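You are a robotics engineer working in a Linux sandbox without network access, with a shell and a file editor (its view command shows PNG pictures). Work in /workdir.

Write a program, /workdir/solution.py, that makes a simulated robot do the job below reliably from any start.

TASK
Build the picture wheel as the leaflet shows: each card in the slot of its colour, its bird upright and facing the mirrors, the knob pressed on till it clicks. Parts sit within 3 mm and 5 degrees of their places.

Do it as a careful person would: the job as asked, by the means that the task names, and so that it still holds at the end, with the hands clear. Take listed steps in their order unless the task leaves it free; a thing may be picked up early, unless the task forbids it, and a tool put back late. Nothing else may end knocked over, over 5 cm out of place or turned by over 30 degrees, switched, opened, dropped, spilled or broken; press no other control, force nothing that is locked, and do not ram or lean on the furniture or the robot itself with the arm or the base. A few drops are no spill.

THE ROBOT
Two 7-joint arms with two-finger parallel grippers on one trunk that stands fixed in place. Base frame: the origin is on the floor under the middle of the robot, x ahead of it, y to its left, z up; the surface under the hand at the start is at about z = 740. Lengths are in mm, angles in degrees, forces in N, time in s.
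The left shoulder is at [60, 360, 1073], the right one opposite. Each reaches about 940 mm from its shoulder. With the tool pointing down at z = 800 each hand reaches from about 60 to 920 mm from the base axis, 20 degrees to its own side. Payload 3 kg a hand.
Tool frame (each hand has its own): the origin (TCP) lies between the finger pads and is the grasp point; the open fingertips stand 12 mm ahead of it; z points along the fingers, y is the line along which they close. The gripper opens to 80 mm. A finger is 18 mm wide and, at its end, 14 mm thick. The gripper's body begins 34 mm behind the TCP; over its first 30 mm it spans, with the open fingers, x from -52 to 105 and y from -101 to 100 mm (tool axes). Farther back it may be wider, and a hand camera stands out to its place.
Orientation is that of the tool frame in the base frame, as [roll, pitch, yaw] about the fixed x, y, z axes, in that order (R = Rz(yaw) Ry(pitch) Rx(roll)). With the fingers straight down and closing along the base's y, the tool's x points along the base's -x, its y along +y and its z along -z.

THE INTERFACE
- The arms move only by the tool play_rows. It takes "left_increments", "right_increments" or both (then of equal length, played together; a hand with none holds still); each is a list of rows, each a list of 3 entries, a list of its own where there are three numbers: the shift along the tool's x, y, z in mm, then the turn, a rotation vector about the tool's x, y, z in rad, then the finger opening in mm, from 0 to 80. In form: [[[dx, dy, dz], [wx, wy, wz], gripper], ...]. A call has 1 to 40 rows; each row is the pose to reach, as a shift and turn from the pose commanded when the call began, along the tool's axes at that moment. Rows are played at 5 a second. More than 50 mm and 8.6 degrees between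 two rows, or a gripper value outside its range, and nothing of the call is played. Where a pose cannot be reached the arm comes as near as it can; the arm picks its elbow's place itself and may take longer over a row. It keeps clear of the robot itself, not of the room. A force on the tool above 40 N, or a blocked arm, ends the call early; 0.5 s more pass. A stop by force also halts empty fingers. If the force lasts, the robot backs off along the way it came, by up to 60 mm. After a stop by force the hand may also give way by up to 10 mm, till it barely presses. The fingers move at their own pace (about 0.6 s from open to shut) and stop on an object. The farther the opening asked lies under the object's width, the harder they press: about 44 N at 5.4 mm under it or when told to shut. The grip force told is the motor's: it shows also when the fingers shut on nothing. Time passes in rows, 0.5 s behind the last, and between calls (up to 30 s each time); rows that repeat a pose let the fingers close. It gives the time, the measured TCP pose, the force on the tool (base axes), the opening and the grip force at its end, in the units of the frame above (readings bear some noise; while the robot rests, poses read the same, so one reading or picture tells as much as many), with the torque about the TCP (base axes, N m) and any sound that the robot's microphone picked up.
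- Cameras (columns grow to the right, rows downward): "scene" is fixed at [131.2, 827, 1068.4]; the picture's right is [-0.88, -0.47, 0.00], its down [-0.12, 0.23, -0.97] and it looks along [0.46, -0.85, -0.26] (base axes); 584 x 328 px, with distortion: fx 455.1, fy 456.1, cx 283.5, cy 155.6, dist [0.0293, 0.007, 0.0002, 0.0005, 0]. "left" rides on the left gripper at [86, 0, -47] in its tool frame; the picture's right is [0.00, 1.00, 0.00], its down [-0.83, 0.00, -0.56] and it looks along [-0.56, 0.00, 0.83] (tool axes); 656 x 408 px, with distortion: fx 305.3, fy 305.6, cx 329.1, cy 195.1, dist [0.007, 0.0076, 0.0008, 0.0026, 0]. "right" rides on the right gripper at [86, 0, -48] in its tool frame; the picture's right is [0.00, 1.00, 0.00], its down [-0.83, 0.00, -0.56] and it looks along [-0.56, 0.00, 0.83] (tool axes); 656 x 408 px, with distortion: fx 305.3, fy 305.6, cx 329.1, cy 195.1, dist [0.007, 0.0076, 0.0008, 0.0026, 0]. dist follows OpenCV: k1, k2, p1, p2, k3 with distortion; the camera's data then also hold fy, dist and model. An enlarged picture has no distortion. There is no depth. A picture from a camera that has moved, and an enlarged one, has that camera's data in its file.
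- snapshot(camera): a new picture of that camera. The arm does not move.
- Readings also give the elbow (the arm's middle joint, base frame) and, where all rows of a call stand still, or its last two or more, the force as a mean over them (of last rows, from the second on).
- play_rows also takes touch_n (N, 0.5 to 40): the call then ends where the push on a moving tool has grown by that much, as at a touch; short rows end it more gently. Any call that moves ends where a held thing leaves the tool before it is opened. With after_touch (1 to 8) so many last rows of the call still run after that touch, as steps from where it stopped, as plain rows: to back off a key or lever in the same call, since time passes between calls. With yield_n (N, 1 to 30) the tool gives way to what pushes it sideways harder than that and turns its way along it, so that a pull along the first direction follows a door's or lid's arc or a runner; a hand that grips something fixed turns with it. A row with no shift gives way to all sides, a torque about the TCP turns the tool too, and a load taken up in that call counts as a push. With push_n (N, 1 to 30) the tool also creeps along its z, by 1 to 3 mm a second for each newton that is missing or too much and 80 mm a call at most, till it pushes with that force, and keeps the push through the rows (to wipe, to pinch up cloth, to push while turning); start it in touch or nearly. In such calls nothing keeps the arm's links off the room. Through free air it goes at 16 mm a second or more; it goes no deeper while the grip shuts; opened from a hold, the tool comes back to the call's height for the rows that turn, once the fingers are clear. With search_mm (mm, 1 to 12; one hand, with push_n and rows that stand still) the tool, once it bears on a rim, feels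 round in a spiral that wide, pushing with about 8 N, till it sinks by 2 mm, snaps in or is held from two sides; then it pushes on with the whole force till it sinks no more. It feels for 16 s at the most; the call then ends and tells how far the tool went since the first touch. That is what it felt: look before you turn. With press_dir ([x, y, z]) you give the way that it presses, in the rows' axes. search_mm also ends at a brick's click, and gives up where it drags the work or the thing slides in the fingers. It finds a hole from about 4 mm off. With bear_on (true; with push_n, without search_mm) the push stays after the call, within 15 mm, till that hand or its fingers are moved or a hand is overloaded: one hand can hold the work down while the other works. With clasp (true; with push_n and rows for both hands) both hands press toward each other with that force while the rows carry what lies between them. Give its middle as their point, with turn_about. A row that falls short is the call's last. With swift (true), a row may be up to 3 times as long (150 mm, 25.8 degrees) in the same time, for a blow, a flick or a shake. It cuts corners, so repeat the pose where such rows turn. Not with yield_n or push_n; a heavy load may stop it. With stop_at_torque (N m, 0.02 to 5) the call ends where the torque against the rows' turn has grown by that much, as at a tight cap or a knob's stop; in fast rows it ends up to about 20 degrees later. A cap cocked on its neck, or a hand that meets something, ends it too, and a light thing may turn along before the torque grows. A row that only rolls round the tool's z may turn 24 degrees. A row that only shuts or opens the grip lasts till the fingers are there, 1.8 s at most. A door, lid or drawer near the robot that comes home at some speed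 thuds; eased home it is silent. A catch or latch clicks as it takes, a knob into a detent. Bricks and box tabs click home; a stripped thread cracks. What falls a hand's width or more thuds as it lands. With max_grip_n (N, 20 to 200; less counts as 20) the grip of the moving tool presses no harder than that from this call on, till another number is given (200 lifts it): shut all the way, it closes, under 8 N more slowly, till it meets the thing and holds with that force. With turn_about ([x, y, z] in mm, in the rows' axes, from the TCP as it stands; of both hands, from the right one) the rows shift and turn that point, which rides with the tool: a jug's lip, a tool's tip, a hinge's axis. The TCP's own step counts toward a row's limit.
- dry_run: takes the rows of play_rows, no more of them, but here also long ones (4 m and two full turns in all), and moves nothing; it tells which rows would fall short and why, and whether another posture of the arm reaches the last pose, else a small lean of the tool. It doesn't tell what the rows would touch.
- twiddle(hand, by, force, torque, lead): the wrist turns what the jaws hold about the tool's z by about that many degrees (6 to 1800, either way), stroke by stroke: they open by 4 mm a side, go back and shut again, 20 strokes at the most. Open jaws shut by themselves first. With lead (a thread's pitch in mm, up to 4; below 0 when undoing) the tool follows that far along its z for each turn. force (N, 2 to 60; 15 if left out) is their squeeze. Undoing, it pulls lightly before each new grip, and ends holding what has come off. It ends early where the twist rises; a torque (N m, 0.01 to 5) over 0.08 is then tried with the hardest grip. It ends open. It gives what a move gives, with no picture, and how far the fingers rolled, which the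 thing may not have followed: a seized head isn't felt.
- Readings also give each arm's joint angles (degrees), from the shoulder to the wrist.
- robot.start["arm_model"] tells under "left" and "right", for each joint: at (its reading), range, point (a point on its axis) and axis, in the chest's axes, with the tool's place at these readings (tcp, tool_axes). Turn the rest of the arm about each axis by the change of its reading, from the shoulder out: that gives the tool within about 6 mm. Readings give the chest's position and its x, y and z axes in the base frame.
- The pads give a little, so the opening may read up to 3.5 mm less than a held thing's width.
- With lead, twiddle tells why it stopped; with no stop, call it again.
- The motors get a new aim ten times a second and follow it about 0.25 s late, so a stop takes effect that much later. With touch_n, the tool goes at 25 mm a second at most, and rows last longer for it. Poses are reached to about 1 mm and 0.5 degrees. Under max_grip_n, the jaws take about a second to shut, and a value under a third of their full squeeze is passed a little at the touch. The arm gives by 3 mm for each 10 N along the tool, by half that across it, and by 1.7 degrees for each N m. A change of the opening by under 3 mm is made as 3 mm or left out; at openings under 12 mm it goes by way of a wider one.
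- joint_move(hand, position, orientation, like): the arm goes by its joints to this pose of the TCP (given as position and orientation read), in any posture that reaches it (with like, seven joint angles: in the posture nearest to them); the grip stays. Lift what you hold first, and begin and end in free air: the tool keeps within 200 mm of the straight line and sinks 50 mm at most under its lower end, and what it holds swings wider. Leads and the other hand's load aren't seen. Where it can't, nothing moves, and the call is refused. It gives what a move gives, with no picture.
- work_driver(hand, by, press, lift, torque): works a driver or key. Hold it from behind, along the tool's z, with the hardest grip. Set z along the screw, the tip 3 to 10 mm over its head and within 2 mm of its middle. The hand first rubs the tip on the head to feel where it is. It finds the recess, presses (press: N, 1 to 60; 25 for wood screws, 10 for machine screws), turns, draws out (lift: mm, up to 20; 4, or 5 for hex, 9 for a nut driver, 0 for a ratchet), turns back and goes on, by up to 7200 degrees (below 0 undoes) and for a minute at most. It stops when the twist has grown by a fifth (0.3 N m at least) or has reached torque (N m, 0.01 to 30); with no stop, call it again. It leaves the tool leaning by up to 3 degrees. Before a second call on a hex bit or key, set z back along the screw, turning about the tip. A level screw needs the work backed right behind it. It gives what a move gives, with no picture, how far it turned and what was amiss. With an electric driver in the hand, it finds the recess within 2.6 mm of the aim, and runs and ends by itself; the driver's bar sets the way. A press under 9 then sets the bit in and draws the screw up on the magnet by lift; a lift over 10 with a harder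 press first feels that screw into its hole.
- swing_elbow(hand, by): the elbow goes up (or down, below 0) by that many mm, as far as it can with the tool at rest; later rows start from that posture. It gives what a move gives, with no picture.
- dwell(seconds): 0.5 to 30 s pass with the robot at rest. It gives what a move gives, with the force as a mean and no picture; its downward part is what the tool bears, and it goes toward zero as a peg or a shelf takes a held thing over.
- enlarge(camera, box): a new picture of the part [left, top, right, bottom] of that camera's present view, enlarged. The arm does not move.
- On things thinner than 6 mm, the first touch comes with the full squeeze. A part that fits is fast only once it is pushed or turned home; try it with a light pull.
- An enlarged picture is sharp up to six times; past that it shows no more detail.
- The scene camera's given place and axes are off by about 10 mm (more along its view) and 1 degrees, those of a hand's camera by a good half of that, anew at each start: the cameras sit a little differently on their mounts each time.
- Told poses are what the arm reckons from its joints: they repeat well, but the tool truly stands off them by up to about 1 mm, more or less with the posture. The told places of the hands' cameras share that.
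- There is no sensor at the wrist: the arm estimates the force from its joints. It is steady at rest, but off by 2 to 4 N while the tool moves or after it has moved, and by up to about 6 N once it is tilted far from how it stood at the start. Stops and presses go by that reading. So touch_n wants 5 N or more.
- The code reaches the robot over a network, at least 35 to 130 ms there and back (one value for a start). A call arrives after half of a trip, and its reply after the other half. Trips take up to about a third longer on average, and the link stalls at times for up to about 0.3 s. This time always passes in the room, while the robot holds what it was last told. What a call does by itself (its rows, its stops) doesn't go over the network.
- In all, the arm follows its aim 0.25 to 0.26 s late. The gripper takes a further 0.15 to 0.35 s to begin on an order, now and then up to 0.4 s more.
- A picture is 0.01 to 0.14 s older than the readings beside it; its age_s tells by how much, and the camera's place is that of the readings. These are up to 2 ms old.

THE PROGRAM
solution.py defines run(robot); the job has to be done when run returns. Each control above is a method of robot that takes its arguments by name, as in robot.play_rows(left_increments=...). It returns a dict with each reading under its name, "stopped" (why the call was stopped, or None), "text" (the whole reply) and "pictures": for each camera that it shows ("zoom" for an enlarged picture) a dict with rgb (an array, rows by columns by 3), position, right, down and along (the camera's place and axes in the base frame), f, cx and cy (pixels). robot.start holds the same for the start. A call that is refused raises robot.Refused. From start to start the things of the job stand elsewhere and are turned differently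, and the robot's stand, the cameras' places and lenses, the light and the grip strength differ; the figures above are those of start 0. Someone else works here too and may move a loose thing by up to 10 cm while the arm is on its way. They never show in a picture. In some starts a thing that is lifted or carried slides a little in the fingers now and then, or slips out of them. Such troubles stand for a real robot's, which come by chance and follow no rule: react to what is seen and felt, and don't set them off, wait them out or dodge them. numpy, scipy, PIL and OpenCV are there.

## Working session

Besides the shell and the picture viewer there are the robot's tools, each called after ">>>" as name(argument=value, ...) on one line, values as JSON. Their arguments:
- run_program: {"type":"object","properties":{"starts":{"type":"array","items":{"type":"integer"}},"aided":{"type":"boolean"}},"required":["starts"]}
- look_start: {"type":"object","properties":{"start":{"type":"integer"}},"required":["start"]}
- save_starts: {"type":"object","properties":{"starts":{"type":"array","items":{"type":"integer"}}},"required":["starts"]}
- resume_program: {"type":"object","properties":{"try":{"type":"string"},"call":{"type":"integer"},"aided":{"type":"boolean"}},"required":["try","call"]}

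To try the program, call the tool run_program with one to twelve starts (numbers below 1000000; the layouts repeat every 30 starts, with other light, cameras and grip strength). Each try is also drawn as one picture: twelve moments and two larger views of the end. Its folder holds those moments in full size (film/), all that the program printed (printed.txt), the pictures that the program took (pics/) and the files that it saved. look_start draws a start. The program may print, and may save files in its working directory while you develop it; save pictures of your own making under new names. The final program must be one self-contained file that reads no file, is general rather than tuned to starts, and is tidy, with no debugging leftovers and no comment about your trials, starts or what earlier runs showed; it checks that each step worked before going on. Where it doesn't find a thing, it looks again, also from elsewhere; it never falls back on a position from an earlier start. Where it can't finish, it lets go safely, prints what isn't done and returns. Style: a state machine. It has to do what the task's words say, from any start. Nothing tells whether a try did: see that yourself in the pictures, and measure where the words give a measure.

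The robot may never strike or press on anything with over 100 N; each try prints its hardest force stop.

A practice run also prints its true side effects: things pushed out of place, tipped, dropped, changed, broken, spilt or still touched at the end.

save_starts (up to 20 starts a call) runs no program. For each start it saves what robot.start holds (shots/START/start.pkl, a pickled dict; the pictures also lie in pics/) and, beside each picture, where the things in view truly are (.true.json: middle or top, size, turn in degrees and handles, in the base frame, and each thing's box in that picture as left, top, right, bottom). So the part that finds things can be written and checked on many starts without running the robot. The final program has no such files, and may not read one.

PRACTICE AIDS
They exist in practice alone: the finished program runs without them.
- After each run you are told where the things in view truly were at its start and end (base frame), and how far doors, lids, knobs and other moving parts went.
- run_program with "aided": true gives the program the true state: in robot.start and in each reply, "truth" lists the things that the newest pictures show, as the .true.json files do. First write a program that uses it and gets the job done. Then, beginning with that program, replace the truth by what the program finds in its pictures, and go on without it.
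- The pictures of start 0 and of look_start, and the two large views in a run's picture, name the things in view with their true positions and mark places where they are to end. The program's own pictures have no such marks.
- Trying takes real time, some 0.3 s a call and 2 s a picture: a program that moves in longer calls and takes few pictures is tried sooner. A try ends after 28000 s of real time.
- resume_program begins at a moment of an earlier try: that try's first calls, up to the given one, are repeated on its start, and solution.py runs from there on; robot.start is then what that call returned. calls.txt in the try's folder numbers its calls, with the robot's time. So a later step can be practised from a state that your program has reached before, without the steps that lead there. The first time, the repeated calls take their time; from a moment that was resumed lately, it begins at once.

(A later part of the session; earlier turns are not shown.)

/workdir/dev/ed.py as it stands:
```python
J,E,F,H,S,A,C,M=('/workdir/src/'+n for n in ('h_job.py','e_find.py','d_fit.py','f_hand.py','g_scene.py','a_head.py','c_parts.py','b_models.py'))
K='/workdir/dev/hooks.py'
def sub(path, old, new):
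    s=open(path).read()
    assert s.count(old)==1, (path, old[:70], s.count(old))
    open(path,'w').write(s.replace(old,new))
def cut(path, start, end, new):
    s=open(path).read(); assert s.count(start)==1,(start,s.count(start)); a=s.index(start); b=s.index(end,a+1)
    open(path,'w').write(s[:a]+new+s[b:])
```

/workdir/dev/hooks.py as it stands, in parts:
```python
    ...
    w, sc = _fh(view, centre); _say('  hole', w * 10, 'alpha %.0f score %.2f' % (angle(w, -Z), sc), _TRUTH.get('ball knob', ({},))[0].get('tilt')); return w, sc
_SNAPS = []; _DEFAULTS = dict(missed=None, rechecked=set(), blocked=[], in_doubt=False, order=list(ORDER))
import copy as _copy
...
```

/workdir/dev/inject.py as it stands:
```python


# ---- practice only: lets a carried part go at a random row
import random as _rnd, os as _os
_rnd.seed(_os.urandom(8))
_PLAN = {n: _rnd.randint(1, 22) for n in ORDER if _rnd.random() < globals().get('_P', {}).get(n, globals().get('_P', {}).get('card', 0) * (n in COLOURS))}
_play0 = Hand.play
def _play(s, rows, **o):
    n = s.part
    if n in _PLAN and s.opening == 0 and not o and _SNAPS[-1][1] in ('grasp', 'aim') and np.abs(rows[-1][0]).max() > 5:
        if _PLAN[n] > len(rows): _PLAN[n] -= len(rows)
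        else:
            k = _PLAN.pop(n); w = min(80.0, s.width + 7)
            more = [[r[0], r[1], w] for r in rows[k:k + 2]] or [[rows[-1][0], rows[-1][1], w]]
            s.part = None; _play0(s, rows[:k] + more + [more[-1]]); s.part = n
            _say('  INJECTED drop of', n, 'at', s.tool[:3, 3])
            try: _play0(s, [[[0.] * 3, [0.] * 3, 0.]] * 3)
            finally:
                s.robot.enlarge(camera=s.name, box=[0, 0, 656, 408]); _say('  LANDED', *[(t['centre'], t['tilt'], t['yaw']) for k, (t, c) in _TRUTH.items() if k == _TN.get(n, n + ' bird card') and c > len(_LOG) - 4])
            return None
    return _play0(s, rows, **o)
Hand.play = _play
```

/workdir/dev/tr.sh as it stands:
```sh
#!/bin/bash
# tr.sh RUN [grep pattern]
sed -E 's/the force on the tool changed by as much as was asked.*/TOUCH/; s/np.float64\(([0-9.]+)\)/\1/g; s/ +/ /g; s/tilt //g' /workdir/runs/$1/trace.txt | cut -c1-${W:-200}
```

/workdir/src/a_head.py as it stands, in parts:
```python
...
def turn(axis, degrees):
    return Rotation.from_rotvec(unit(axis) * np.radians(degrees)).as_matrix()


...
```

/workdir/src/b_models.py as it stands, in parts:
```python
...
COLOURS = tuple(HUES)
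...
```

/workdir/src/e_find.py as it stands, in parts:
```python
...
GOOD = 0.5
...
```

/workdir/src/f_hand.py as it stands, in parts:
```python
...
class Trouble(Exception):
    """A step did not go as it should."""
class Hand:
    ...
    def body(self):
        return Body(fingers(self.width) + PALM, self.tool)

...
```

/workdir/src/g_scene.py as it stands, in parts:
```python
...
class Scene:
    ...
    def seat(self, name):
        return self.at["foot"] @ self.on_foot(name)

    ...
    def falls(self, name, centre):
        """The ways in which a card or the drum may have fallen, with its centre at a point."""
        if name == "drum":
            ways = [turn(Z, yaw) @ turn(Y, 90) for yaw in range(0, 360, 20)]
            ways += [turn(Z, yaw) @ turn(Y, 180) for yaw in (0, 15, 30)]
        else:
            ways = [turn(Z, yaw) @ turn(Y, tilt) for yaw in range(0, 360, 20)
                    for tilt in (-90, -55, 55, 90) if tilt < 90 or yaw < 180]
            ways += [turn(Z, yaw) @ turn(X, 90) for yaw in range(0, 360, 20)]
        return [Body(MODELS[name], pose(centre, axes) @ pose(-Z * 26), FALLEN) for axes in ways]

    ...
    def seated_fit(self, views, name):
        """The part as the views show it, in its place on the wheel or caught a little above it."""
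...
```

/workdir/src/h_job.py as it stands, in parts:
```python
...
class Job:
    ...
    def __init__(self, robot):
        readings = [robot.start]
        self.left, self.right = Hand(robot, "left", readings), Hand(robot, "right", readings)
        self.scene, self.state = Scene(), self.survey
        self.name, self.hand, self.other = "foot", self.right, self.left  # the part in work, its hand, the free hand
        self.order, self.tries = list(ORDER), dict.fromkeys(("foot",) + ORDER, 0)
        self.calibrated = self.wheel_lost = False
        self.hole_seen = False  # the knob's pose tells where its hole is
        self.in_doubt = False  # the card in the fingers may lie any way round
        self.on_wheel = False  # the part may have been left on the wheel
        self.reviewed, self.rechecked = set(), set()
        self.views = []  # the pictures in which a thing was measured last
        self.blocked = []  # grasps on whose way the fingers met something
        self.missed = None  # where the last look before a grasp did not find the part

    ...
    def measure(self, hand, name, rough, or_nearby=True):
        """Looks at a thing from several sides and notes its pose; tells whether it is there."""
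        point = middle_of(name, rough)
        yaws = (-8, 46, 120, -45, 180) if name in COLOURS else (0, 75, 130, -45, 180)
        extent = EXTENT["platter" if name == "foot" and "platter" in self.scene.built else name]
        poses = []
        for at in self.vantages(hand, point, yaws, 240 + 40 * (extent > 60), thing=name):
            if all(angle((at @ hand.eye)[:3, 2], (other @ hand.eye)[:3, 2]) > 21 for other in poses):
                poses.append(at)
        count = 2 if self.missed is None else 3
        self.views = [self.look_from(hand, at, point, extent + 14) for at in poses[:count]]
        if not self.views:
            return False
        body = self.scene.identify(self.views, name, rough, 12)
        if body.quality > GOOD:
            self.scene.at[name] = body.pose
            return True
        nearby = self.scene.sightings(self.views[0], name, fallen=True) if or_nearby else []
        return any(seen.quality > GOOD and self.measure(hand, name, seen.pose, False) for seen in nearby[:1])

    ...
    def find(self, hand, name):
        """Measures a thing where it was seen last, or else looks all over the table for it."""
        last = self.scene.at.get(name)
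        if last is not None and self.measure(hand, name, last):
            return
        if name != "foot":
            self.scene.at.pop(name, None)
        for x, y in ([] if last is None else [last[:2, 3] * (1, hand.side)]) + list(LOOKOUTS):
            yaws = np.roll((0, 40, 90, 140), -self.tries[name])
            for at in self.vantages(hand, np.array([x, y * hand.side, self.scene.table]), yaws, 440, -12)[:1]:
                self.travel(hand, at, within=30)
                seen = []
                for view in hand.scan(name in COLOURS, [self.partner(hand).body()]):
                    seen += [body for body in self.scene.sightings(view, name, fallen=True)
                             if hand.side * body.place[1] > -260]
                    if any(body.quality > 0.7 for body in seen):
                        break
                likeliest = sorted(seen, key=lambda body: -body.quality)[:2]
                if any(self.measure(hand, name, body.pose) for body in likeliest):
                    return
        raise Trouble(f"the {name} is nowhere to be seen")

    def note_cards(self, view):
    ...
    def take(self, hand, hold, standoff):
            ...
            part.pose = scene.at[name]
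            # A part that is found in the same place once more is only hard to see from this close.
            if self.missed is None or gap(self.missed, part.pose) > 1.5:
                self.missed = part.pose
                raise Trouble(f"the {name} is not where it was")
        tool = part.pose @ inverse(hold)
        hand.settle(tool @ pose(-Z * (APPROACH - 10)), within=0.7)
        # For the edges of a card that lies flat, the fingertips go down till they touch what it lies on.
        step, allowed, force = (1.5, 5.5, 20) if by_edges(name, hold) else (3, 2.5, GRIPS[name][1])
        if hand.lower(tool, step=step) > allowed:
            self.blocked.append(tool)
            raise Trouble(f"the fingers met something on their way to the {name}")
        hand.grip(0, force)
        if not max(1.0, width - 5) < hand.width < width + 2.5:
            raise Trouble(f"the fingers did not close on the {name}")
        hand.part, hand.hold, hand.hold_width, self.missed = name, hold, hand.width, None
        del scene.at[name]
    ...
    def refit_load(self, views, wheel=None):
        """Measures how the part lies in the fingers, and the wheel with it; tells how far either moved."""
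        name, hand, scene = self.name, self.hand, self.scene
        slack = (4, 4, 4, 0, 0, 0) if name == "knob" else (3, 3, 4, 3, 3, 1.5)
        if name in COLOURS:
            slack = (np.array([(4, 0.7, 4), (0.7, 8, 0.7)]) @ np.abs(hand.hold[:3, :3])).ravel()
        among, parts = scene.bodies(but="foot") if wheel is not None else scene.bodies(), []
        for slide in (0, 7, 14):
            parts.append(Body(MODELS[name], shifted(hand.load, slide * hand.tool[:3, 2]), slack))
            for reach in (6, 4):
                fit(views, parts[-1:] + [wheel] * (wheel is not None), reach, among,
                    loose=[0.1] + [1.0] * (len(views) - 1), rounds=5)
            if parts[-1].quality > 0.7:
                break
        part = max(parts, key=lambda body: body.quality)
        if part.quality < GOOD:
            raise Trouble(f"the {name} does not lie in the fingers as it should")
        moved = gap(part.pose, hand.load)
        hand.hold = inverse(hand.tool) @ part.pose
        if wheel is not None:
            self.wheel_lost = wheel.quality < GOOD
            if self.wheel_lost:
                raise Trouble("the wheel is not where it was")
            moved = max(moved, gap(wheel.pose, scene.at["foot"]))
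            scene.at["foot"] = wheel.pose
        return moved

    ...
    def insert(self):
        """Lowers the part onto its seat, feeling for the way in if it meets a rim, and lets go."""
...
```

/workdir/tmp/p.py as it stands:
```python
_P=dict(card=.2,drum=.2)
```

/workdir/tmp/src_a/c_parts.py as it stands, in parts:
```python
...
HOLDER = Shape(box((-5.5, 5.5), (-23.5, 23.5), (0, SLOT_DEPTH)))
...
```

```bash
cd /workdir && cat > tmp/e27.py <<'E'
import sys; sys.path.insert(0,'/workdir/dev')
from ed import *
sub(J,'''        if body.quality > GOOD:
            self.scene.at[name] = body.pose
            return True
''','''        # Wood may pass for a fallen card, so a poor fit of one counts only once the search has been in vain.
        choosy = name in COLOURS and HOLDER not in body.shapes and name not in self.sought
        if body.quality > (0.75 if choosy else GOOD):
            self.scene.at[name] = body.pose
            return True
''')
sub(J,'''        raise Trouble(f"the {name} is nowhere to be seen")
''','''        self.sought.add(name)
        raise Trouble(f"the {name} is nowhere to be seen")
''')
sub(J,'''        self.reviewed, self.rechecked = set(), set()
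''','''        self.reviewed, self.rechecked, self.sought = set(), set(), set()
''')
sub(J,'''        scene.at.pop(name, None)
        part = scene.seated_fit(views, name)
''','''        last_seen = scene.at.pop(name, scene.seat(name))
        part = scene.seated_fit(views, name)
''')
sub(J,'''            if part.quality < GOOD:
                raise Trouble(f"the {name} is not on the wheel")
''','''            if part.quality < GOOD:
                scene.at[name] = last_seen
                raise Trouble(f"the {name} is not in its place on the wheel")
''')
sub(J,'''(1.5, 5.5, 20) if by_edges''','''(1.5, 8, 20) if by_edges''')
sub(S,'''            ways += [turn(Z, yaw) @ turn(X, 90) for yaw in range(0, 360, 20)]
''','''            ways += [turn(Z, yaw) @ turn(X, spin) for yaw in range(0, 180, 20) for spin in (0, 90)]
''')
sub(K,"_DEFAULTS = dict(","_DEFAULTS = dict(sought=set(), ")
E
python tmp/e27.py; grep -n "def recover" -A18 src/h_job.py; grep -n "def find" -A24 src/h_job.py | head -30
```

```text
782:    def recover(self):
783-        """Frees the fingers, finds the wheel again if it has moved, and goes on from what is held."""
784-        hand, scene = self.hand, self.scene
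785-        if not self.calibrated:
786-            return self.survey
787-        if not hand.part and hand.opening == 0:
788-            if self.name not in scene.at and self.name not in scene.built:
789-                scene.at[self.name] = pose(hand.tool[:3, 3] * (1, 1, 0) + Z * (scene.table + BOARD))
790-                self.on_wheel = np.linalg.norm((hand.tool - scene.at["foot"])[:2, 3]) < 110
791-            hand.let_go()
792-        if self.wheel_lost:
793-            self.park(hand)
794-            self.find(self.other, "foot")
795-            self.wheel_lost = False
796-        return self.consider if hand.part else self.next_step
797-
798-    def give_up(self):
799-        if self.hand.part:
800-            self.set_down()
163:    def find(self, hand, name):
164-        """Measures a thing where it was seen last, or else looks all over the table for it."""
165-        last = self.scene.at.get(name)
166-        if last is not None and self.measure(hand, name, last):
167-            return
168-        if name != "foot":
169-            self.scene.at.pop(name, None)
170-        for x, y in ([] if last is None else [last[:2, 3] * (1, hand.side)]) + list(LOOKOUTS):
171-            yaws = np.roll((0, 40, 90, 140), -self.tries[name])
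172-            for at in self.vantages(hand, np.array([x, y * hand.side, self.scene.table]), yaws, 440, -12)[:1]:
173-                self.travel(hand, at, within=30)
174-                seen = []
175-                for view in hand.scan(name in COLOURS, [self.partner(hand).body()]):
176-                    seen += [body for body in self.scene.sightings(view, name, fallen=True)
177-                             if hand.side * body.place[1] > -260]
178-                    if any(body.quality > 0.7 for body in seen):
179-                        break
180-                likeliest = sorted(seen, key=lambda body: -body.quality)[:2]
181-                if any(self.measure(hand, name, body.pose) for body in likeliest):
182-                    return
183-        self.sought.add(name)
184-        raise Trouble(f"the {name} is nowhere to be seen")
185-
186-    def note_cards(self, view):
187-        """Notes the cards that a wide view shows, so that the hand keeps clear of them."""
```

```bash
cd /workdir; echo '_P=dict(card=.22,drum=.2)'>tmp/p.py; python dev/build.py tmp/p.py dev/inject.py; timeout 300 python dev/tset.py 2>&1 | head -2
```

```text
2104 lines
232 q [0.  0.8 0.9 0.9 0.9 1. ] lean err [227   5] cpu 0.09 rms [0.6 0.6 0.7]
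025_start10_purple_311 [-0.8 -1.1 -0.4] 0.0/0 q 0.00
```

>>> run_program(starts=[410,411,412,414,415,416,418,419,420,421], aided=true)

```text
start 410: the program ran to its end; ended at 679 s after 427 calls; force stops 0; side effects: none; picture: runs/050_start410/film.png
truly, at the start (base frame, mm): walnut wheel foot middle [610.0, 85.0, 799.0], turned 4.0 degrees; brass bearing middle [501.0, 319.0, 753.0], turned 12.0 degrees; slotted platter middle [665.0, 320.0, 762.0], turned -45.0 degrees; mirror drum middle [752.0, -67.0, 776.0], turned 93.0 degrees; red bird card middle [630.0, -165.0, 774.0], turned -95.0 degrees; orange bird card middle [556.0, -212.0, 774.0], turned -95.0 degrees; yellow bird card middle [620.0, -273.0, 774.0], turned -95.0 degrees; green bird card middle [565.0, -105.0, 774.0], turned -95.0 degrees; teal bird card middle [551.0, -266.0, 774.0], turned -95.0 degrees; blue bird card middle [625.0, -219.0, 774.0], turned -95.0 degrees; purple bird card middle [560.0, -159.0, 774.0], turned -95.0 degrees; pink bird card middle [635.0, -111.0, 774.0], turned -95.0 degrees; ball knob middle [519.0, -261.0, 759.0], turned 149.0 degrees; platter board middle [630.0, 320.0, 750.0], turned -90.0 degrees; bird card board middle [653.0, -194.0, 748.0], turned -95.0 degrees
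truly, at the end (base frame, mm): walnut wheel foot middle [610.0, 85.0, 799.0], turned 4.0 degrees; brass bearing middle [610.0, 85.0, 775.0], turned 65.0 degrees; slotted platter middle [610.0, 85.0, 794.0], turned -155.0 degrees; mirror drum middle [610.0, 85.0, 817.0], turned -67.0 degrees; red bird card middle [640.0, 21.0, 812.0], turned -155.0 degrees; orange bird card middle [586.0, 19.0, 812.0], turned 160.0 degrees; yellow bird card middle [547.0, 56.0, 812.0], turned 114.0 degrees; green bird card middle [545.0, 109.0, 812.0], turned 70.0 degrees; teal bird card middle [581.0, 149.0, 812.0], turned 25.0 degrees; blue bird card middle [635.0, 151.0, 812.0], turned -20.0 degrees; purple bird card middle [674.0, 114.0, 812.0], turned -65.0 degrees; pink bird card middle [676.0, 61.0, 812.0], turned -110.0 degrees; ball knob middle [610.0, 85.0, 861.0], turned 149.0 degrees; platter board middle [630.0, 320.0, 750.0], turned -90.0 degrees
bearing: it does not sit right
yellow: the yellow slipped out of the fingers
The picture wheel is built.
calls 428 clock 679.5 cpu 40

start 411: the program ran to its end; ended at 729 s after 357 calls; force stops 0; side effects: none; picture: runs/050_start411/film.png
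truly, at the start (base frame, mm): walnut wheel foot middle [459.0, 71.0, 799.0], turned 84.0 degrees; brass bearing middle [412.0, 390.0, 753.0], turned 73.0 degrees; slotted platter middle [583.0, 335.0, 762.0], turned -33.0 degrees; mirror drum middle [579.0, -116.0, 779.0], turned 166.0 degrees; red bird card middle [497.0, -192.0, 774.0], turned -91.0 degrees; orange bird card middle [425.0, -244.0, 774.0], turned -91.0 degrees; yellow bird card middle [494.0, -300.0, 774.0], turned -91.0 degrees; green bird card middle [428.0, -136.0, 774.0], turned -91.0 degrees; teal bird card middle [424.0, -298.0, 774.0], turned -91.0 degrees; blue bird card middle [495.0, -246.0, 774.0], turned -91.0 degrees; purple bird card middle [427.0, -190.0, 774.0], turned -91.0 degrees; pink bird card middle [498.0, -138.0, 774.0], turned -91.0 degrees; ball knob middle [674.0, -145.0, 751.0], turned -129.0 degrees; bird card board middle [521.0, -219.0, 748.0], turned -91.0 degrees; platter board middle [549.0, 328.0, 750.0], turned -78.0 degrees; picture wheel leaflet middle [889.0, 25.0, 873.0], turned -73.0 degrees
truly, at the end (base frame, mm): walnut wheel foot middle [460.0, 72.0, 799.0], turned 84.0 degrees; slotted platter middle [459.0, 72.0, 794.0], turned -22.0 degrees; mirror drum middle [452.0, 73.0, 861.0], turned 64.0 degrees; red bird card middle [497.0, -192.0, 774.0], turned -91.0 degrees; orange bird card middle [425.0, -244.0, 774.0], turned -91.0 degrees; yellow bird card middle [494.0, -300.0, 774.0], turned -91.0 degrees; green bird card middle [428.0, -136.0, 774.0], turned -91.0 degrees; teal bird card middle [424.0, -298.0, 774.0], turned -91.0 degrees; blue bird card middle [495.0, -246.0, 774.0], turned -91.0 degrees; purple bird card middle [427.0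, -190.0, 774.0], turned -91.0 degrees; pink bird card middle [498.0, -138.0, 774.0], turned -91.0 degrees; ball knob middle [674.0, -145.0, 751.0], turned -129.0 degrees; platter board middle [549.0, 328.0, 750.0], turned -78.0 degrees; bird card board middle [521.0, -219.0, 748.0], turned -91.0 degrees
drum: the drum slipped out of the fingers
drum: the drum is not in its place on the wheel
drum: the drum is nowhere to be seen
drum: the drum is nowhere to be seen
drum: the drum is nowhere to be seen
drum: the drum is nowhere to be seen
drum: the drum is nowhere to be seen
drum: the drum is nowhere to be seen
drum: the drum is nowhere to be seen
drum: the drum is nowhere to be seen
Not done: drum, red, orange, yellow, green, teal, blue, purple, pink, knob
calls 358 clock 728.6 cpu 140

start 412: the program ran to its end; ended at 937 s after 536 calls; force stops 0; side effects: none; picture: runs/050_start412/film.png
truly, at the start (base frame, mm): walnut wheel foot middle [579.0, -29.0, 799.0], turned -31.0 degrees; brass bearing middle [523.0, 278.0, 753.0], turned -95.0 degrees; slotted platter middle [673.0, 217.0, 762.0], turned -54.0 degrees; mirror drum middle [738.0, -145.0, 771.0], turned 96.0 degrees; red bird card middle [616.0, -291.0, 774.0], turned -95.0 degrees; orange bird card middle [542.0, -340.0, 774.0], turned -95.0 degrees; yellow bird card middle [608.0, -399.0, 774.0], turned -95.0 degrees; green bird card middle [551.0, -232.0, 774.0], turned -95.0 degrees; teal bird card middle [538.0, -393.0, 774.0], turned -95.0 degrees; blue bird card middle [612.0, -345.0, 774.0], turned -95.0 degrees; purple bird card middle [547.0, -286.0, 774.0], turned -95.0 degrees; pink bird card middle [621.0, -238.0, 774.0], turned -95.0 degrees; ball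 knob middle [572.0, -368.0, 759.0], turned 100.0 degrees; bird card board middle [639.0, -320.0, 748.0], turned -95.0 degrees; platter board middle [638.0, 222.0, 750.0], turned -99.0 degrees
truly, at the end (base frame, mm): walnut wheel foot middle [579.0, -29.0, 799.0], turned -31.0 degrees; brass bearing middle [578.0, -29.0, 775.0], turned -1.0 degrees; slotted platter middle [579.0, -29.0, 794.0], turned -156.0 degrees; mirror drum middle [579.0, -29.0, 817.0], turned -111.0 degrees; red bird card middle [607.0, -93.0, 812.0], turned -156.0 degrees; orange bird card middle [554.0, -94.0, 812.0], turned 158.0 degrees; yellow bird card middle [515.0, -57.0, 812.0], turned 113.0 degrees; green bird card middle [514.0, -4.0, 812.0], turned 69.0 degrees; teal bird card middle [551.0, 35.0, 812.0], turned 24.0 degrees; blue bird card middle [605.0, 36.0, 812.0], turned -21.0 degrees; purple bird card middle [643.0, -1.0, 812.0], turned -67.0 degrees; pink bird card middle [645.0, -54.0, 812.0], turned -111.0 degrees; ball knob middle [579.0, -29.0, 861.0], turned 79.0 degrees; bird card board middle [639.0, -320.0, 748.0], turned -95.0 degrees; platter board middle [638.0, 222.0, 750.0], turned -99.0 degrees
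bearing: it does not sit right
orange: the orange slipped out of the fingers
orange: the fingers met something on their way to the orange
orange: the fingers met something on their way to the orange
orange: the fingers met something on their way to the orange
teal: the teal slipped out of the fingers
purple: the purple slipped out of the fingers
The picture wheel is built.
calls 537 clock 936.6 cpu 54

start 414: the program ran to its end; ended at 781 s after 482 calls; force stops 0; side effects: none; picture: runs/050_start414/film.png
truly, at the start (base frame, mm): walnut wheel foot middle [507.0, -45.0, 799.0], turned 88.0 degrees; brass bearing middle [447.0, 294.0, 753.0], turned -96.0 degrees; slotted platter middle [581.0, 280.0, 762.0], turned -51.0 degrees; mirror drum middle [642.0, -184.0, 779.0], turned -15.0 degrees; red bird card middle [495.0, -239.0, 774.0], turned -88.0 degrees; orange bird card middle [427.0, -296.0, 774.0], turned -88.0 degrees; yellow bird card middle [499.0, -347.0, 774.0], turned -88.0 degrees; green bird card middle [423.0, -188.0, 774.0], turned -88.0 degrees; teal bird card middle [429.0, -350.0, 774.0], turned -88.0 degrees; blue bird card middle [497.0, -293.0, 774.0], turned -88.0 degrees; purple bird card middle [425.0, -242.0, 774.0], turned -88.0 degrees; pink bird card middle [493.0, -185.0, 774.0], turned -88.0 degrees; ball knob middle [552.0, -352.0, 759.0], turned -3.0 degrees; picture wheel leaflet middle [862.0, 29.0, 873.0], turned -85.0 degrees; bird card board middle [521.0, -265.0, 748.0], turned -88.0 degrees; platter board middle [547.0, 284.0, 750.0], turned -96.0 degrees
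truly, at the end (base frame, mm): walnut wheel foot middle [507.0, -44.0, 799.0], turned 88.0 degrees; slotted platter middle [507.0, -44.0, 794.0], turned -151.0 degrees; mirror drum middle [507.0, -44.0, 817.0], turned 164.0 degrees; red bird card middle [541.0, -105.0, 812.0], turned -151.0 degrees; orange bird card middle [487.0, -111.0, 812.0], turned 164.0 degrees; yellow bird card middle [446.0, -78.0, 812.0], turned 119.0 degrees; green bird card middle [439.0, -25.0, 812.0], turned 74.0 degrees; teal bird card middle [473.0, 17.0, 812.0], turned 29.0 degrees; blue bird card middle [526.0, 23.0, 812.0], turned -16.0 degrees; purple bird card middle [568.0, -10.0, 812.0], turned -60.0 degrees; pink bird card middle [574.0, -63.0, 812.0], turned -106.0 degrees; ball knob middle [507.0, -44.0, 861.0], turned -86.0 degrees; platter board middle [547.0, 284.0, 750.0], turned -96.0 degrees; bird card board middle [520.0, -265.0, 748.0], turned -88.0 degrees
purple: the purple slipped out of the fingers
purple: the purple is not in its place on the wheel
The picture wheel is built.
calls 483 clock 781.1 cpu 52

start 415: the program ran to its end; ended at 790 s after 483 calls; force stops 1, the hardest at 40 N; side effects: none; picture: runs/050_start415/film.png
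truly, at the start (base frame, mm): walnut wheel foot middle [411.0, 96.0, 799.0], turned -163.0 degrees; brass bearing middle [388.0, 305.0, 753.0], turned -82.0 degrees; slotted platter middle [522.0, 324.0, 762.0], turned -37.0 degrees; mirror drum middle [595.0, -189.0, 779.0], turned -98.0 degrees; red bird card middle [470.0, -187.0, 774.0], turned -98.0 degrees; orange bird card middle [393.0, -231.0, 774.0], turned -98.0 degrees; yellow bird card middle [455.0, -294.0, 774.0], turned -98.0 degrees; green bird card middle [408.0, -124.0, 774.0], turned -98.0 degrees; teal bird card middle [386.0, -285.0, 774.0], turned -98.0 degrees; blue bird card middle [463.0, -241.0, 774.0], turned -98.0 degrees; purple bird card middle [401.0, -178.0, 774.0], turned -98.0 degrees; pink bird card middle [477.0, -134.0, 774.0], turned -98.0 degrees; ball knob middle [491.0, -318.0, 759.0], turned 33.0 degrees; bird card board middle [491.0, -218.0, 748.0], turned -98.0 degrees; platter board middle [487.0, 319.0, 750.0], turned -82.0 degrees; picture wheel leaflet middle [809.0, 27.0, 873.0], turned -103.0 degrees
truly, at the end (base frame, mm): walnut wheel foot middle [411.0, 96.0, 799.0], turned -163.0 degrees; brass bearing middle [412.0, 97.0, 775.0], turned -89.0 degrees; slotted platter middle [412.0, 97.0, 794.0], turned -155.0 degrees; mirror drum middle [411.0, 97.0, 817.0], turned 24.0 degrees; red bird card middle [442.0, 34.0, 812.0], turned -155.0 degrees; orange bird card middle [388.0, 31.0, 812.0], turned 160.0 degrees; yellow bird card middle [348.0, 67.0, 812.0], turned 115.0 degrees; green bird card middle [346.0, 121.0, 812.0], turned 70.0 degrees; teal bird card middle [382.0, 161.0, 812.0], turned 25.0 degrees; blue bird card middle [435.0, 163.0, 812.0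], turned -20.0 degrees; purple bird card middle [475.0, 126.0, 812.0], turned -65.0 degrees; pink bird card middle [478.0, 73.0, 812.0], turned -110.0 degrees; ball knob middle [411.0, 96.0, 861.0], turned 17.0 degrees; platter board middle [487.0, 319.0, 750.0], turned -82.0 degrees; bird card board middle [491.0, -217.0, 748.0], turned -98.0 degrees
green: the green slipped out of the fingers
purple: the purple slipped out of the fingers
The picture wheel is built.
calls 484 clock 789.6 cpu 52

start 416: the program ran to its end; ended at 773 s after 445 calls; force stops 0; side effects: none; picture: runs/050_start416/film.png
truly, at the start (base frame, mm): walnut wheel foot middle [572.0, 44.0, 799.0], turned 82.0 degrees; brass bearing middle [420.0, 341.0, 753.0], turned -98.0 degrees; slotted platter middle [554.0, 322.0, 762.0], turned -53.0 degrees; mirror drum middle [590.0, -185.0, 779.0], turned -135.0 degrees; red bird card middle [520.0, -192.0, 774.0], turned -90.0 degrees; orange bird card middle [450.0, -246.0, 774.0], turned -90.0 degrees; yellow bird card middle [520.0, -300.0, 774.0], turned -90.0 degrees; green bird card middle [450.0, -138.0, 774.0], turned -90.0 degrees; teal bird card middle [450.0, -300.0, 774.0], turned -90.0 degrees; blue bird card middle [520.0, -246.0, 774.0], turned -90.0 degrees; purple bird card middle [450.0, -192.0, 774.0], turned -90.0 degrees; pink bird card middle [520.0, -138.0, 774.0], turned -90.0 degrees; ball knob middle [395.0, -342.0, 751.0], turned -120.0 degrees; picture wheel leaflet middle [841.0, 136.0, 873.0], turned -100.0 degrees; bird card board middle [545.0, -219.0, 748.0], turned -90.0 degrees; platter board middle [519.0, 327.0, 750.0], turned -98.0 degrees
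truly, at the end (base frame, mm): walnut wheel foot middle [572.0, 43.0, 799.0], turned 82.0 degrees; slotted platter middle [572.0, 43.0, 794.0], turned -155.0 degrees; mirror drum middle [572.0, 43.0, 817.0], turned 24.0 degrees; red bird card middle [602.0, -20.0, 812.0], turned -155.0 degrees; orange bird card middle [547.0, -25.0, 812.0], turned 160.0 degrees; yellow bird card middle [507.0, 12.0, 812.0], turned 115.0 degrees; green bird card middle [506.0, 67.0, 812.0], turned 70.0 degrees; teal bird card middle [542.0, 106.0, 812.0], turned 25.0 degrees; blue bird card middle [564.0, -11.0, 806.0], turned -20.0 degrees; purple bird card middle [636.0, 73.0, 812.0], turned -65.0 degrees; pink bird card middle [638.0, 19.0, 812.0], turned -110.0 degrees; ball knob middle [395.0, -342.0, 751.0], turned -120.0 degrees; platter board middle [519.0, 327.0, 750.0], turned -98.0 degrees; bird card board middle [544.0, -221.0, 748.0], turned -91.0 degrees
yellow: the yellow slipped out of the fingers
teal: the teal slipped out of the fingers
blue: the blue slipped out of the fingers
blue: the blue is not in its place on the wheel
blue: there is no way to take the blue
blue: there is no way to take the blue
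blue: there is no way to take the blue
blue: there is no way to take the blue
blue: there is no way to take the blue
blue: there is no way to take the blue
blue: there is no way to take the blue
blue: there is no way to take the blue
Not done: blue, knob
calls 446 clock 772.7 cpu 86

start 418: the program ran to its end; ended at 715 s after 446 calls; force stops 0; side effects: none; picture: runs/050_start418/film.png
truly, at the start (base frame, mm): walnut wheel foot middle [437.0, 39.0, 799.0], turned 23.0 degrees; brass bearing middle [397.0, 344.0, 753.0], turned -87.0 degrees; slotted platter middle [532.0, 351.0, 762.0], turned -42.0 degrees; mirror drum middle [554.0, -113.0, 779.0], turned -86.0 degrees; red bird card middle [465.0, -178.0, 774.0], turned -91.0 degrees; orange bird card middle [394.0, -231.0, 774.0], turned -91.0 degrees; yellow bird card middle [464.0, -286.0, 774.0], turned -91.0 degrees; green bird card middle [396.0, -123.0, 774.0], turned -91.0 degrees; teal bird card middle [394.0, -285.0, 774.0], turned -91.0 degrees; blue bird card middle [464.0, -232.0, 774.0], turned -91.0 degrees; purple bird card middle [395.0, -177.0, 774.0], turned -91.0 degrees; pink bird card middle [466.0, -124.0, 774.0], turned -91.0 degrees; ball knob middle [589.0, -329.0, 751.0], turned 163.0 degrees; bird card board middle [490.0, -205.0, 748.0], turned -91.0 degrees; picture wheel leaflet middle [812.0, -50.0, 873.0], turned -70.0 degrees; platter board middle [497.0, 349.0, 750.0], turned -87.0 degrees
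truly, at the end (base frame, mm): walnut wheel foot middle [437.0, 40.0, 799.0], turned 23.0 degrees; slotted platter middle [437.0, 40.0, 794.0], turned -155.0 degrees; mirror drum middle [437.0, 40.0, 817.0], turned 69.0 degrees; red bird card middle [467.0, -24.0, 812.0], turned -155.0 degrees; orange bird card middle [413.0, -26.0, 812.0], turned 160.0 degrees; yellow bird card middle [374.0, 10.0, 812.0], turned 115.0 degrees; green bird card middle [372.0, 63.0, 812.0], turned 70.0 degrees; teal bird card middle [408.0, 103.0, 812.0], turned 25.0 degrees; blue bird card middle [461.0, 106.0, 812.0], turned -20.0 degrees; purple bird card middle [500.0, 70.0, 812.0], turned -65.0 degrees; pink bird card middle [504.0, 17.0, 812.0], turned -110.0 degrees; ball knob middle [437.0, 40.0, 861.0], turned 53.0 degrees; platter board middle [497.0, 349.0, 750.0], turned -87.0 degrees; bird card board middle [488.0, -205.0, 748.0], turned -91.0 degrees
pink: the pink slipped out of the fingers
The picture wheel is built.
calls 447 clock 714.7 cpu 45

start 419: the program ran to its end; ended at 736 s after 445 calls; force stops 0; side effects: none; picture: runs/050_start419/film.png
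truly, at the start (base frame, mm): walnut wheel foot middle [517.0, 66.0, 799.0], turned 9.0 degrees; brass bearing middle [363.0, 305.0, 753.0], turned -152.0 degrees; slotted platter middle [525.0, 317.0, 762.0], turned -39.0 degrees; mirror drum middle [497.0, -97.0, 777.0], turned 106.0 degrees; red bird card middle [426.0, -189.0, 774.0], turned -94.0 degrees; orange bird card middle [353.0, -239.0, 774.0], turned -94.0 degrees; yellow bird card middle [420.0, -297.0, 774.0], turned -94.0 degrees; green bird card middle [360.0, -131.0, 774.0], turned -94.0 degrees; teal bird card middle [350.0, -292.0, 774.0], turned -94.0 degrees; blue bird card middle [423.0, -243.0, 774.0], turned -94.0 degrees; purple bird card middle [357.0, -185.0, 774.0], turned -94.0 degrees; pink bird card middle [430.0, -135.0, 774.0], turned -94.0 degrees; ball knob middle [623.0, -202.0, 751.0], turned -93.0 degrees; picture wheel leaflet middle [857.0, 63.0, 873.0], turned -74.0 degrees; bird card board middle [450.0, -218.0, 748.0], turned -94.0 degrees; platter board middle [490.0, 314.0, 750.0], turned -84.0 degrees
truly, at the end (base frame, mm): walnut wheel foot middle [517.0, 66.0, 799.0], turned 9.0 degrees; slotted platter middle [516.0, 66.0, 794.0], turned -157.0 degrees; mirror drum middle [516.0, 66.0, 817.0], turned -68.0 degrees; red bird card middle [544.0, 2.0, 812.0], turned -157.0 degrees; orange bird card middle [490.0, 1.0, 812.0], turned 158.0 degrees; yellow bird card middle [452.0, 39.0, 812.0], turned 113.0 degrees; green bird card middle [451.0, 92.0, 812.0], turned 68.0 degrees; teal bird card middle [488.0, 131.0, 812.0], turned 23.0 degrees; blue bird card middle [542.0, 132.0, 812.0], turned -22.0 degrees; purple bird card middle [581.0, 94.0, 812.0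], turned -67.0 degrees; pink bird card middle [581.0, 40.0, 812.0], turned -112.0 degrees; ball knob middle [517.0, 66.0, 861.0], turned -175.0 degrees; platter board middle [490.0, 314.0, 750.0], turned -84.0 degrees; bird card board middle [449.0, -218.0, 748.0], turned -94.0 degrees
drum: the drum slipped out of the fingers
The picture wheel is built.
calls 446 clock 736.4 cpu 53

start 420: the program ran to its end; ended at 841 s after 468 calls; force stops 1, the hardest at 42 N; side effects: none; picture: runs/050_start420/film.png
truly, at the start (base frame, mm): walnut wheel foot middle [531.0, 58.0, 799.0], turned 46.0 degrees; brass bearing middle [464.0, 347.0, 753.0], turned -64.0 degrees; slotted platter middle [625.0, 348.0, 762.0], turned -46.0 degrees; mirror drum middle [623.0, -138.0, 779.0], turned -11.0 degrees; red bird card middle [551.0, -157.0, 774.0], turned -84.0 degrees; orange bird card middle [486.0, -218.0, 774.0], turned -84.0 degrees; yellow bird card middle [561.0, -265.0, 774.0], turned -84.0 degrees; green bird card middle [476.0, -110.0, 774.0], turned -84.0 degrees; teal bird card middle [492.0, -272.0, 774.0], turned -84.0 degrees; blue bird card middle [556.0, -211.0, 774.0], turned -84.0 degrees; purple bird card middle [481.0, -164.0, 774.0], turned -84.0 degrees; pink bird card middle [545.0, -103.0, 774.0], turned -84.0 degrees; ball knob middle [389.0, -161.0, 751.0], turned 48.0 degrees; bird card board middle [578.0, -181.0, 748.0], turned -84.0 degrees; picture wheel leaflet middle [920.0, 41.0, 873.0], turned -91.0 degrees; platter board middle [590.0, 348.0, 750.0], turned -91.0 degrees
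truly, at the end (base frame, mm): walnut wheel foot middle [531.0, 58.0, 799.0], turned 46.0 degrees; slotted platter middle [532.0, 58.0, 794.0], turned -156.0 degrees; mirror drum middle [531.0, 58.0, 817.0], turned 158.0 degrees; red bird card middle [561.0, -6.0, 812.0], turned -155.0 degrees; orange bird card middle [507.0, -8.0, 812.0], turned 159.0 degrees; yellow bird card middle [468.0, 29.0, 812.0], turned 114.0 degrees; green bird card middle [466.0, 82.0, 812.0], turned 69.0 degrees; teal bird card middle [502.0, 122.0, 812.0], turned 24.0 degrees; blue bird card middle [556.0, 123.0, 812.0], turned -20.0 degrees; purple bird card middle [595.0, 87.0, 812.0], turned -66.0 degrees; pink bird card middle [597.0, 33.0, 812.0], turned -110.0 degrees; ball knob middle [509.0, -35.0, 751.0], turned 167.0 degrees; platter board middle [590.0, 348.0, 750.0], turned -91.0 degrees; bird card board middle [578.0, -181.0, 748.0], turned -84.0 degrees
red: the red slipped out of the fingers
yellow: the yellow slipped out of the fingers
pink: the pink slipped out of the fingers
knob: the knob slipped out of the fingers
knob: the knob is not in its place on the wheel
knob: there is no way to take the knob
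knob: there is no way to take the knob
knob: there is no way to take the knob
knob: there is no way to take the knob
knob: there is no way to take the knob
knob: there is no way to take the knob
Not done: knob
calls 469 clock 841.4 cpu 81

start 421: the program ran to its end; ended at 774 s after 465 calls; force stops 0; side effects: none; picture: runs/050_start421/film.png
truly, at the start (base frame, mm): walnut wheel foot middle [632.0, 30.0, 799.0], turned 137.0 degrees; brass bearing middle [506.0, 381.0, 753.0], turned 83.0 degrees; slotted platter middle [644.0, 289.0, 762.0], turned -55.0 degrees; mirror drum middle [698.0, -277.0, 779.0], turned 170.0 degrees; red bird card middle [578.0, -249.0, 774.0], turned -98.0 degrees; orange bird card middle [501.0, -293.0, 774.0], turned -98.0 degrees; yellow bird card middle [563.0, -356.0, 774.0], turned -98.0 degrees; green bird card middle [516.0, -186.0, 774.0], turned -98.0 degrees; teal bird card middle [493.0, -346.0, 774.0], turned -98.0 degrees; blue bird card middle [570.0, -303.0, 774.0], turned -98.0 degrees; purple bird card middle [508.0, -239.0, 774.0], turned -98.0 degrees; pink bird card middle [585.0, -196.0, 774.0], turned -98.0 degrees; ball knob middle [633.0, -333.0, 759.0], turned -125.0 degrees; bird card board middle [599.0, -279.0, 748.0], turned -98.0 degrees; platter board middle [610.0, 294.0, 750.0], turned -100.0 degrees
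truly, at the end (base frame, mm): walnut wheel foot middle [632.0, 30.0, 799.0], turned 137.0 degrees; brass bearing middle [632.0, 30.0, 775.0], turned 171.0 degrees; slotted platter middle [632.0, 30.0, 794.0], turned -153.0 degrees; mirror drum middle [632.0, 30.0, 817.0], turned -66.0 degrees; red bird card middle [663.0, -32.0, 812.0], turned -153.0 degrees; orange bird card middle [610.0, -37.0, 812.0], turned 162.0 degrees; yellow bird card middle [569.0, -2.0, 812.0], turned 117.0 degrees; green bird card middle [565.0, 52.0, 812.0], turned 72.0 degrees; teal bird card middle [600.0, 92.0, 812.0], turned 27.0 degrees; blue bird card middle [654.0, 96.0, 812.0], turned -18.0 degrees; purple bird card middle [695.0, 61.0, 812.0], turned -63.0 degrees; pink bird card middle [698.0, 8.0, 812.0], turned -109.0 degrees; ball knob middle [632.0, 30.0, 861.0], turned -175.0 degrees; platter board middle [610.0, 294.0, 750.0], turned -100.0 degrees; bird card board middle [599.0, -280.0, 748.0], turned -98.0 degrees
drum: the drum slipped out of the fingers
teal: the teal slipped out of the fingers
The picture wheel is built.
calls 466 clock 774.2 cpu 53
```

```bash
cd /workdir; W=170 dev/tr.sh 050_start420 | grep -v -E "^\[(recover|next_step)" | sed -n '/locate knob/,$p' | head -42; echo; W=170 dev/tr.sh 050_start411 | sed -n '/INJECTED/,$p' | head -12;  grep -h "40 N\|passed its limit" runs/050_start4{15,20}/trace.txt | cut -c1-140
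```

```text
[locate knob] #375 t=606
 measure knob False [ 552.1 -163.1 754.1] q 0.00
 measure knob True [ 388.4 -161.1 752.4] ERR [-0.6 -0.1 1.4] 0/78 q 0.97
 hole [-8.8 4.6 0.4] alpha 92 score 0.03 78
 hole [ 1.2 -9.9 -0.1] alpha 90 score 0.10 78
 hole [-2.1 -2.5 9.5] alpha 161 score 0.07 78
 hole [ 2. -8.9 -4.1] alpha 66 score 0.10 78
 hole [-0.4 -9.6 2.6] alpha 105 score 0.06 78
 hole [-8. 5.8 -1.8] alpha 79 score 0.48 78
[grasp knob] #393 t=644
 elbow right [5.2, -19.8, 45.5, 156.8, 22.8, 39.5, 80.9] -> [11.4, -18.0, 38.9, 157.1, 18.5, 38.6, 84.7]
 grasp at right [ 386.6 -160.9 757.8] yaw -180 lean 15 cost 44
 lower left -0.1 F [0.5, -1.2, -0.9]
 took right 22.0 [0.3, 0.2, -0.7] [12.7, 22.7, 8.9, 146.8, -108.1, 9.3, -52.2]
[inspect_knob knob] #403 t=665
[hand_over knob] #403 t=665
 meeting: giver yaw -258 lean 69, taker yaw 2 lean 69 alpha 92 -> 145
 load moved 0.8 hold [-0.5 -0. 6.6] lean 91.6 REL [-0. 1.3 2. ] q [0.07]
 lower left 0.3 F [3.6, -0.6, 0.9]
 took left 24.3 [3.2, -0.7, 6.7] [30.0, 11.2, -8.0, 128.4, 79.5, 72.9, -26.8]
 #411 right [476.7, -3.3, 990.7] F [-6.6, 0.8, -1.0] w 33.8 heard: thud
 #412 right [476.0, -17.1, 997.6] F [2.2, 2.7, 0.7] w 34.6 stopped in row 3 (left hand): the force on the tool passed its limit at 42 N (the readings are from after the s
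[inspect_knob knob] #413 t=692
[hand_over knob] #413 t=692
 meeting: giver yaw -100 lean 96, taker yaw 13 lean 96 alpha 145 -> 4
 TROUBLE the knob slipped out of the fingers #415 q [0.81]
[check knob] #418 t=714
 at seat knob q 0.13 off [1.3 0.4 0.3] lean 0.4 yaw -0.0 ERR [ 23.3 91.7 110. ] 0/59 
 TROUBLE the knob is not in its place on the wheel #422 q [0.12]
[locate knob] #422 t=723
 elbow right [2.7, 13.9, 45.3, 115.1, -12.4, 55.2, 54.5] -> [52.3, 10.3, -6.9, 115.0, 1.5, 54.9, 44.7]
 measure knob True [509.2 -34.7 751.8] ERR [0.2 0.3 0.8] 0/59 q 0.98
 measure knob True [509.2 -34.7 751.8] ERR [0.2 0.3 0.8] 0/59 q 0.98
 hole [1.5 7.2 6.7] alpha 132 score 0.05 59
 hole [-0.9 -9.9 -0.5] alpha 87 score 0.02 59
[grasp knob] #432 t=738
 TROUBLE there is no way to take the knob #434 q [0.98]
[locate knob] #434 t=740
 measure knob True [509.3 -34.7 752.1] ERR [0.3 0.3 1.1] 0/59 q 0.98
 hole [1.1 7.4 6.6] alpha 131 score 0.06 59
 hole [ -0.5 -10. -0.2] alpha 89 score 0.02 59
[grasp knob] #438 t=755

 INJECTED drop of drum at [459.3 72.2 917.2]
 LANDED ([452.0, 73.0, 861.0], 35, 64.0)
 TROUBLE the drum slipped out of the fingers #110 q [0.8]
[recover drum] #110 t=185
[check drum] #112 t=188
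 at seat drum q 0.14 off [-0.5 0.8 1.2] lean 2.7 yaw 12.5 ERR [ 8.1 -2.4 -43.4] 3/35 dyaw 16.2
 TROUBLE the drum is not in its place on the wheel #116 q [0.18]
[recover drum] #116 t=194
[locate drum] #116 t=194
 measure drum False [459.3 72.2 747.3] q 0.00
 elbow left [39.5, -22.9, -37.0, 153.2, -18.7, 46.8, -72.3] -> [4.0, -18.8, -0.3, 153.7, 0.2, 44.9, -86.8]
 measure drum False [399.6 214.7 791.6] q 0.00
  #358 right [355.5, -400.5, 752.3] F [-0.1, -0.8, -0.3] w 39.1 stopped in row 1 (right hand): the force on the tool passed its limit at 40 
  #412 right [476.0, -17.1, 997.6] F [2.2, 2.7, 0.7] w 34.6 stopped in row 3 (left hand): the force on the tool passed its limit at 42 N (th
```

```bash
cd /workdir && W=170 dev/tr.sh 050_start412 | grep -v -E "^\[(recover|next_step)" | sed -n '/INJECTED drop of orange/,$p' | head -34
```

```text
 INJECTED drop of orange at [ 572.6 -237.5 920. ]
 LANDED ([573.0, -237.0, 774.0], 1, -87.0)
 TROUBLE the orange slipped out of the fingers #158 q [0.89]
[locate orange] #160 t=289
 measure orange True [ 575.1 -236.3 747.8] ERR [ 1.4 0.8 -0.2] 1/0 dyaw 0.1 q 0.97
[grasp orange] #164 t=296
 grasp at right [ 575.5 -236.2 794.8] yaw 93 lean 1 cost 19
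 #168 right [574.8, -235.8, 812.6] F [1.2, 0.4, 0.6] w 17.1 stopped in row 5 (right hand): TOUCH
 #169 right [575.1, -235.8, 812.5] F [1.0, -0.7, 1.0] w 17.1 stopped in row 3 (right hand): TOUCH
 lower left 17.3 F [1.0, -0.7, 1.0]
 TROUBLE the fingers met something on their way to the orange #169 q [0.98]
[locate orange] #169 t=303
 measure orange True [ 575.1 -236.5 748. ] ERR [1.3 0.6 0. ] 0/0 dyaw 0.1 q 0.97
[grasp orange] #173 t=310
 grasp at right [ 575.4 -236.3 795. ] yaw 93 lean 0 cost 59
 grasp at left [ 575.4 -236.3 795. ] yaw -87 lean 0 cost 59
 #177 right [574.8, -236.3, 813.1] F [3.9, -0.1, 1.2] w 17.1 stopped in row 5 (right hand): TOUCH
 #178 right [575.0, -236.1, 813.0] F [2.4, -0.1, 2.5] w 17.1 stopped in row 3 (right hand): TOUCH
 lower left 17.8 F [2.4, -0.1, 2.5]
 TROUBLE the fingers met something on their way to the orange #178 q [0.94]
[locate orange] #178 t=318
 measure orange True [ 575.1 -236.4 748.1] ERR [1.3 0.7 0.1] 0/0 dyaw 0.1 q 0.96
[grasp orange] #182 t=325
 grasp at right [ 575.4 -236.3 795.1] yaw 93 lean 0 cost 99
 grasp at left [ 575.4 -236.3 795.1] yaw -87 lean 0 cost 99
 #186 right [574.5, -236.8, 812.8] F [1.5, -0.8, 1.7] w 17.1 stopped in row 6 (right hand): TOUCH
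 #187 right [575.1, -236.9, 812.8] F [1.0, -0.1, 1.9] w 17.1 stopped in row 3 (right hand): TOUCH
 lower left 17.3 F [1.0, -0.1, 1.9]
 TROUBLE the fingers met something on their way to the orange #187 q [0.94]
[locate orange] #187 t=333
 measure orange True [ 575. -236.2 748.2] ERR [1.1 0.9 0.2] 0/0 dyaw 0.1 q 0.98
[grasp orange] #191 t=340
 grasp at right [ 575.3 -236.1 795.2] yaw 93 lean 0 cost 140
 grasp at left [ 575.3 -236.1 795.2] yaw -87 lean 0 cost 140
```

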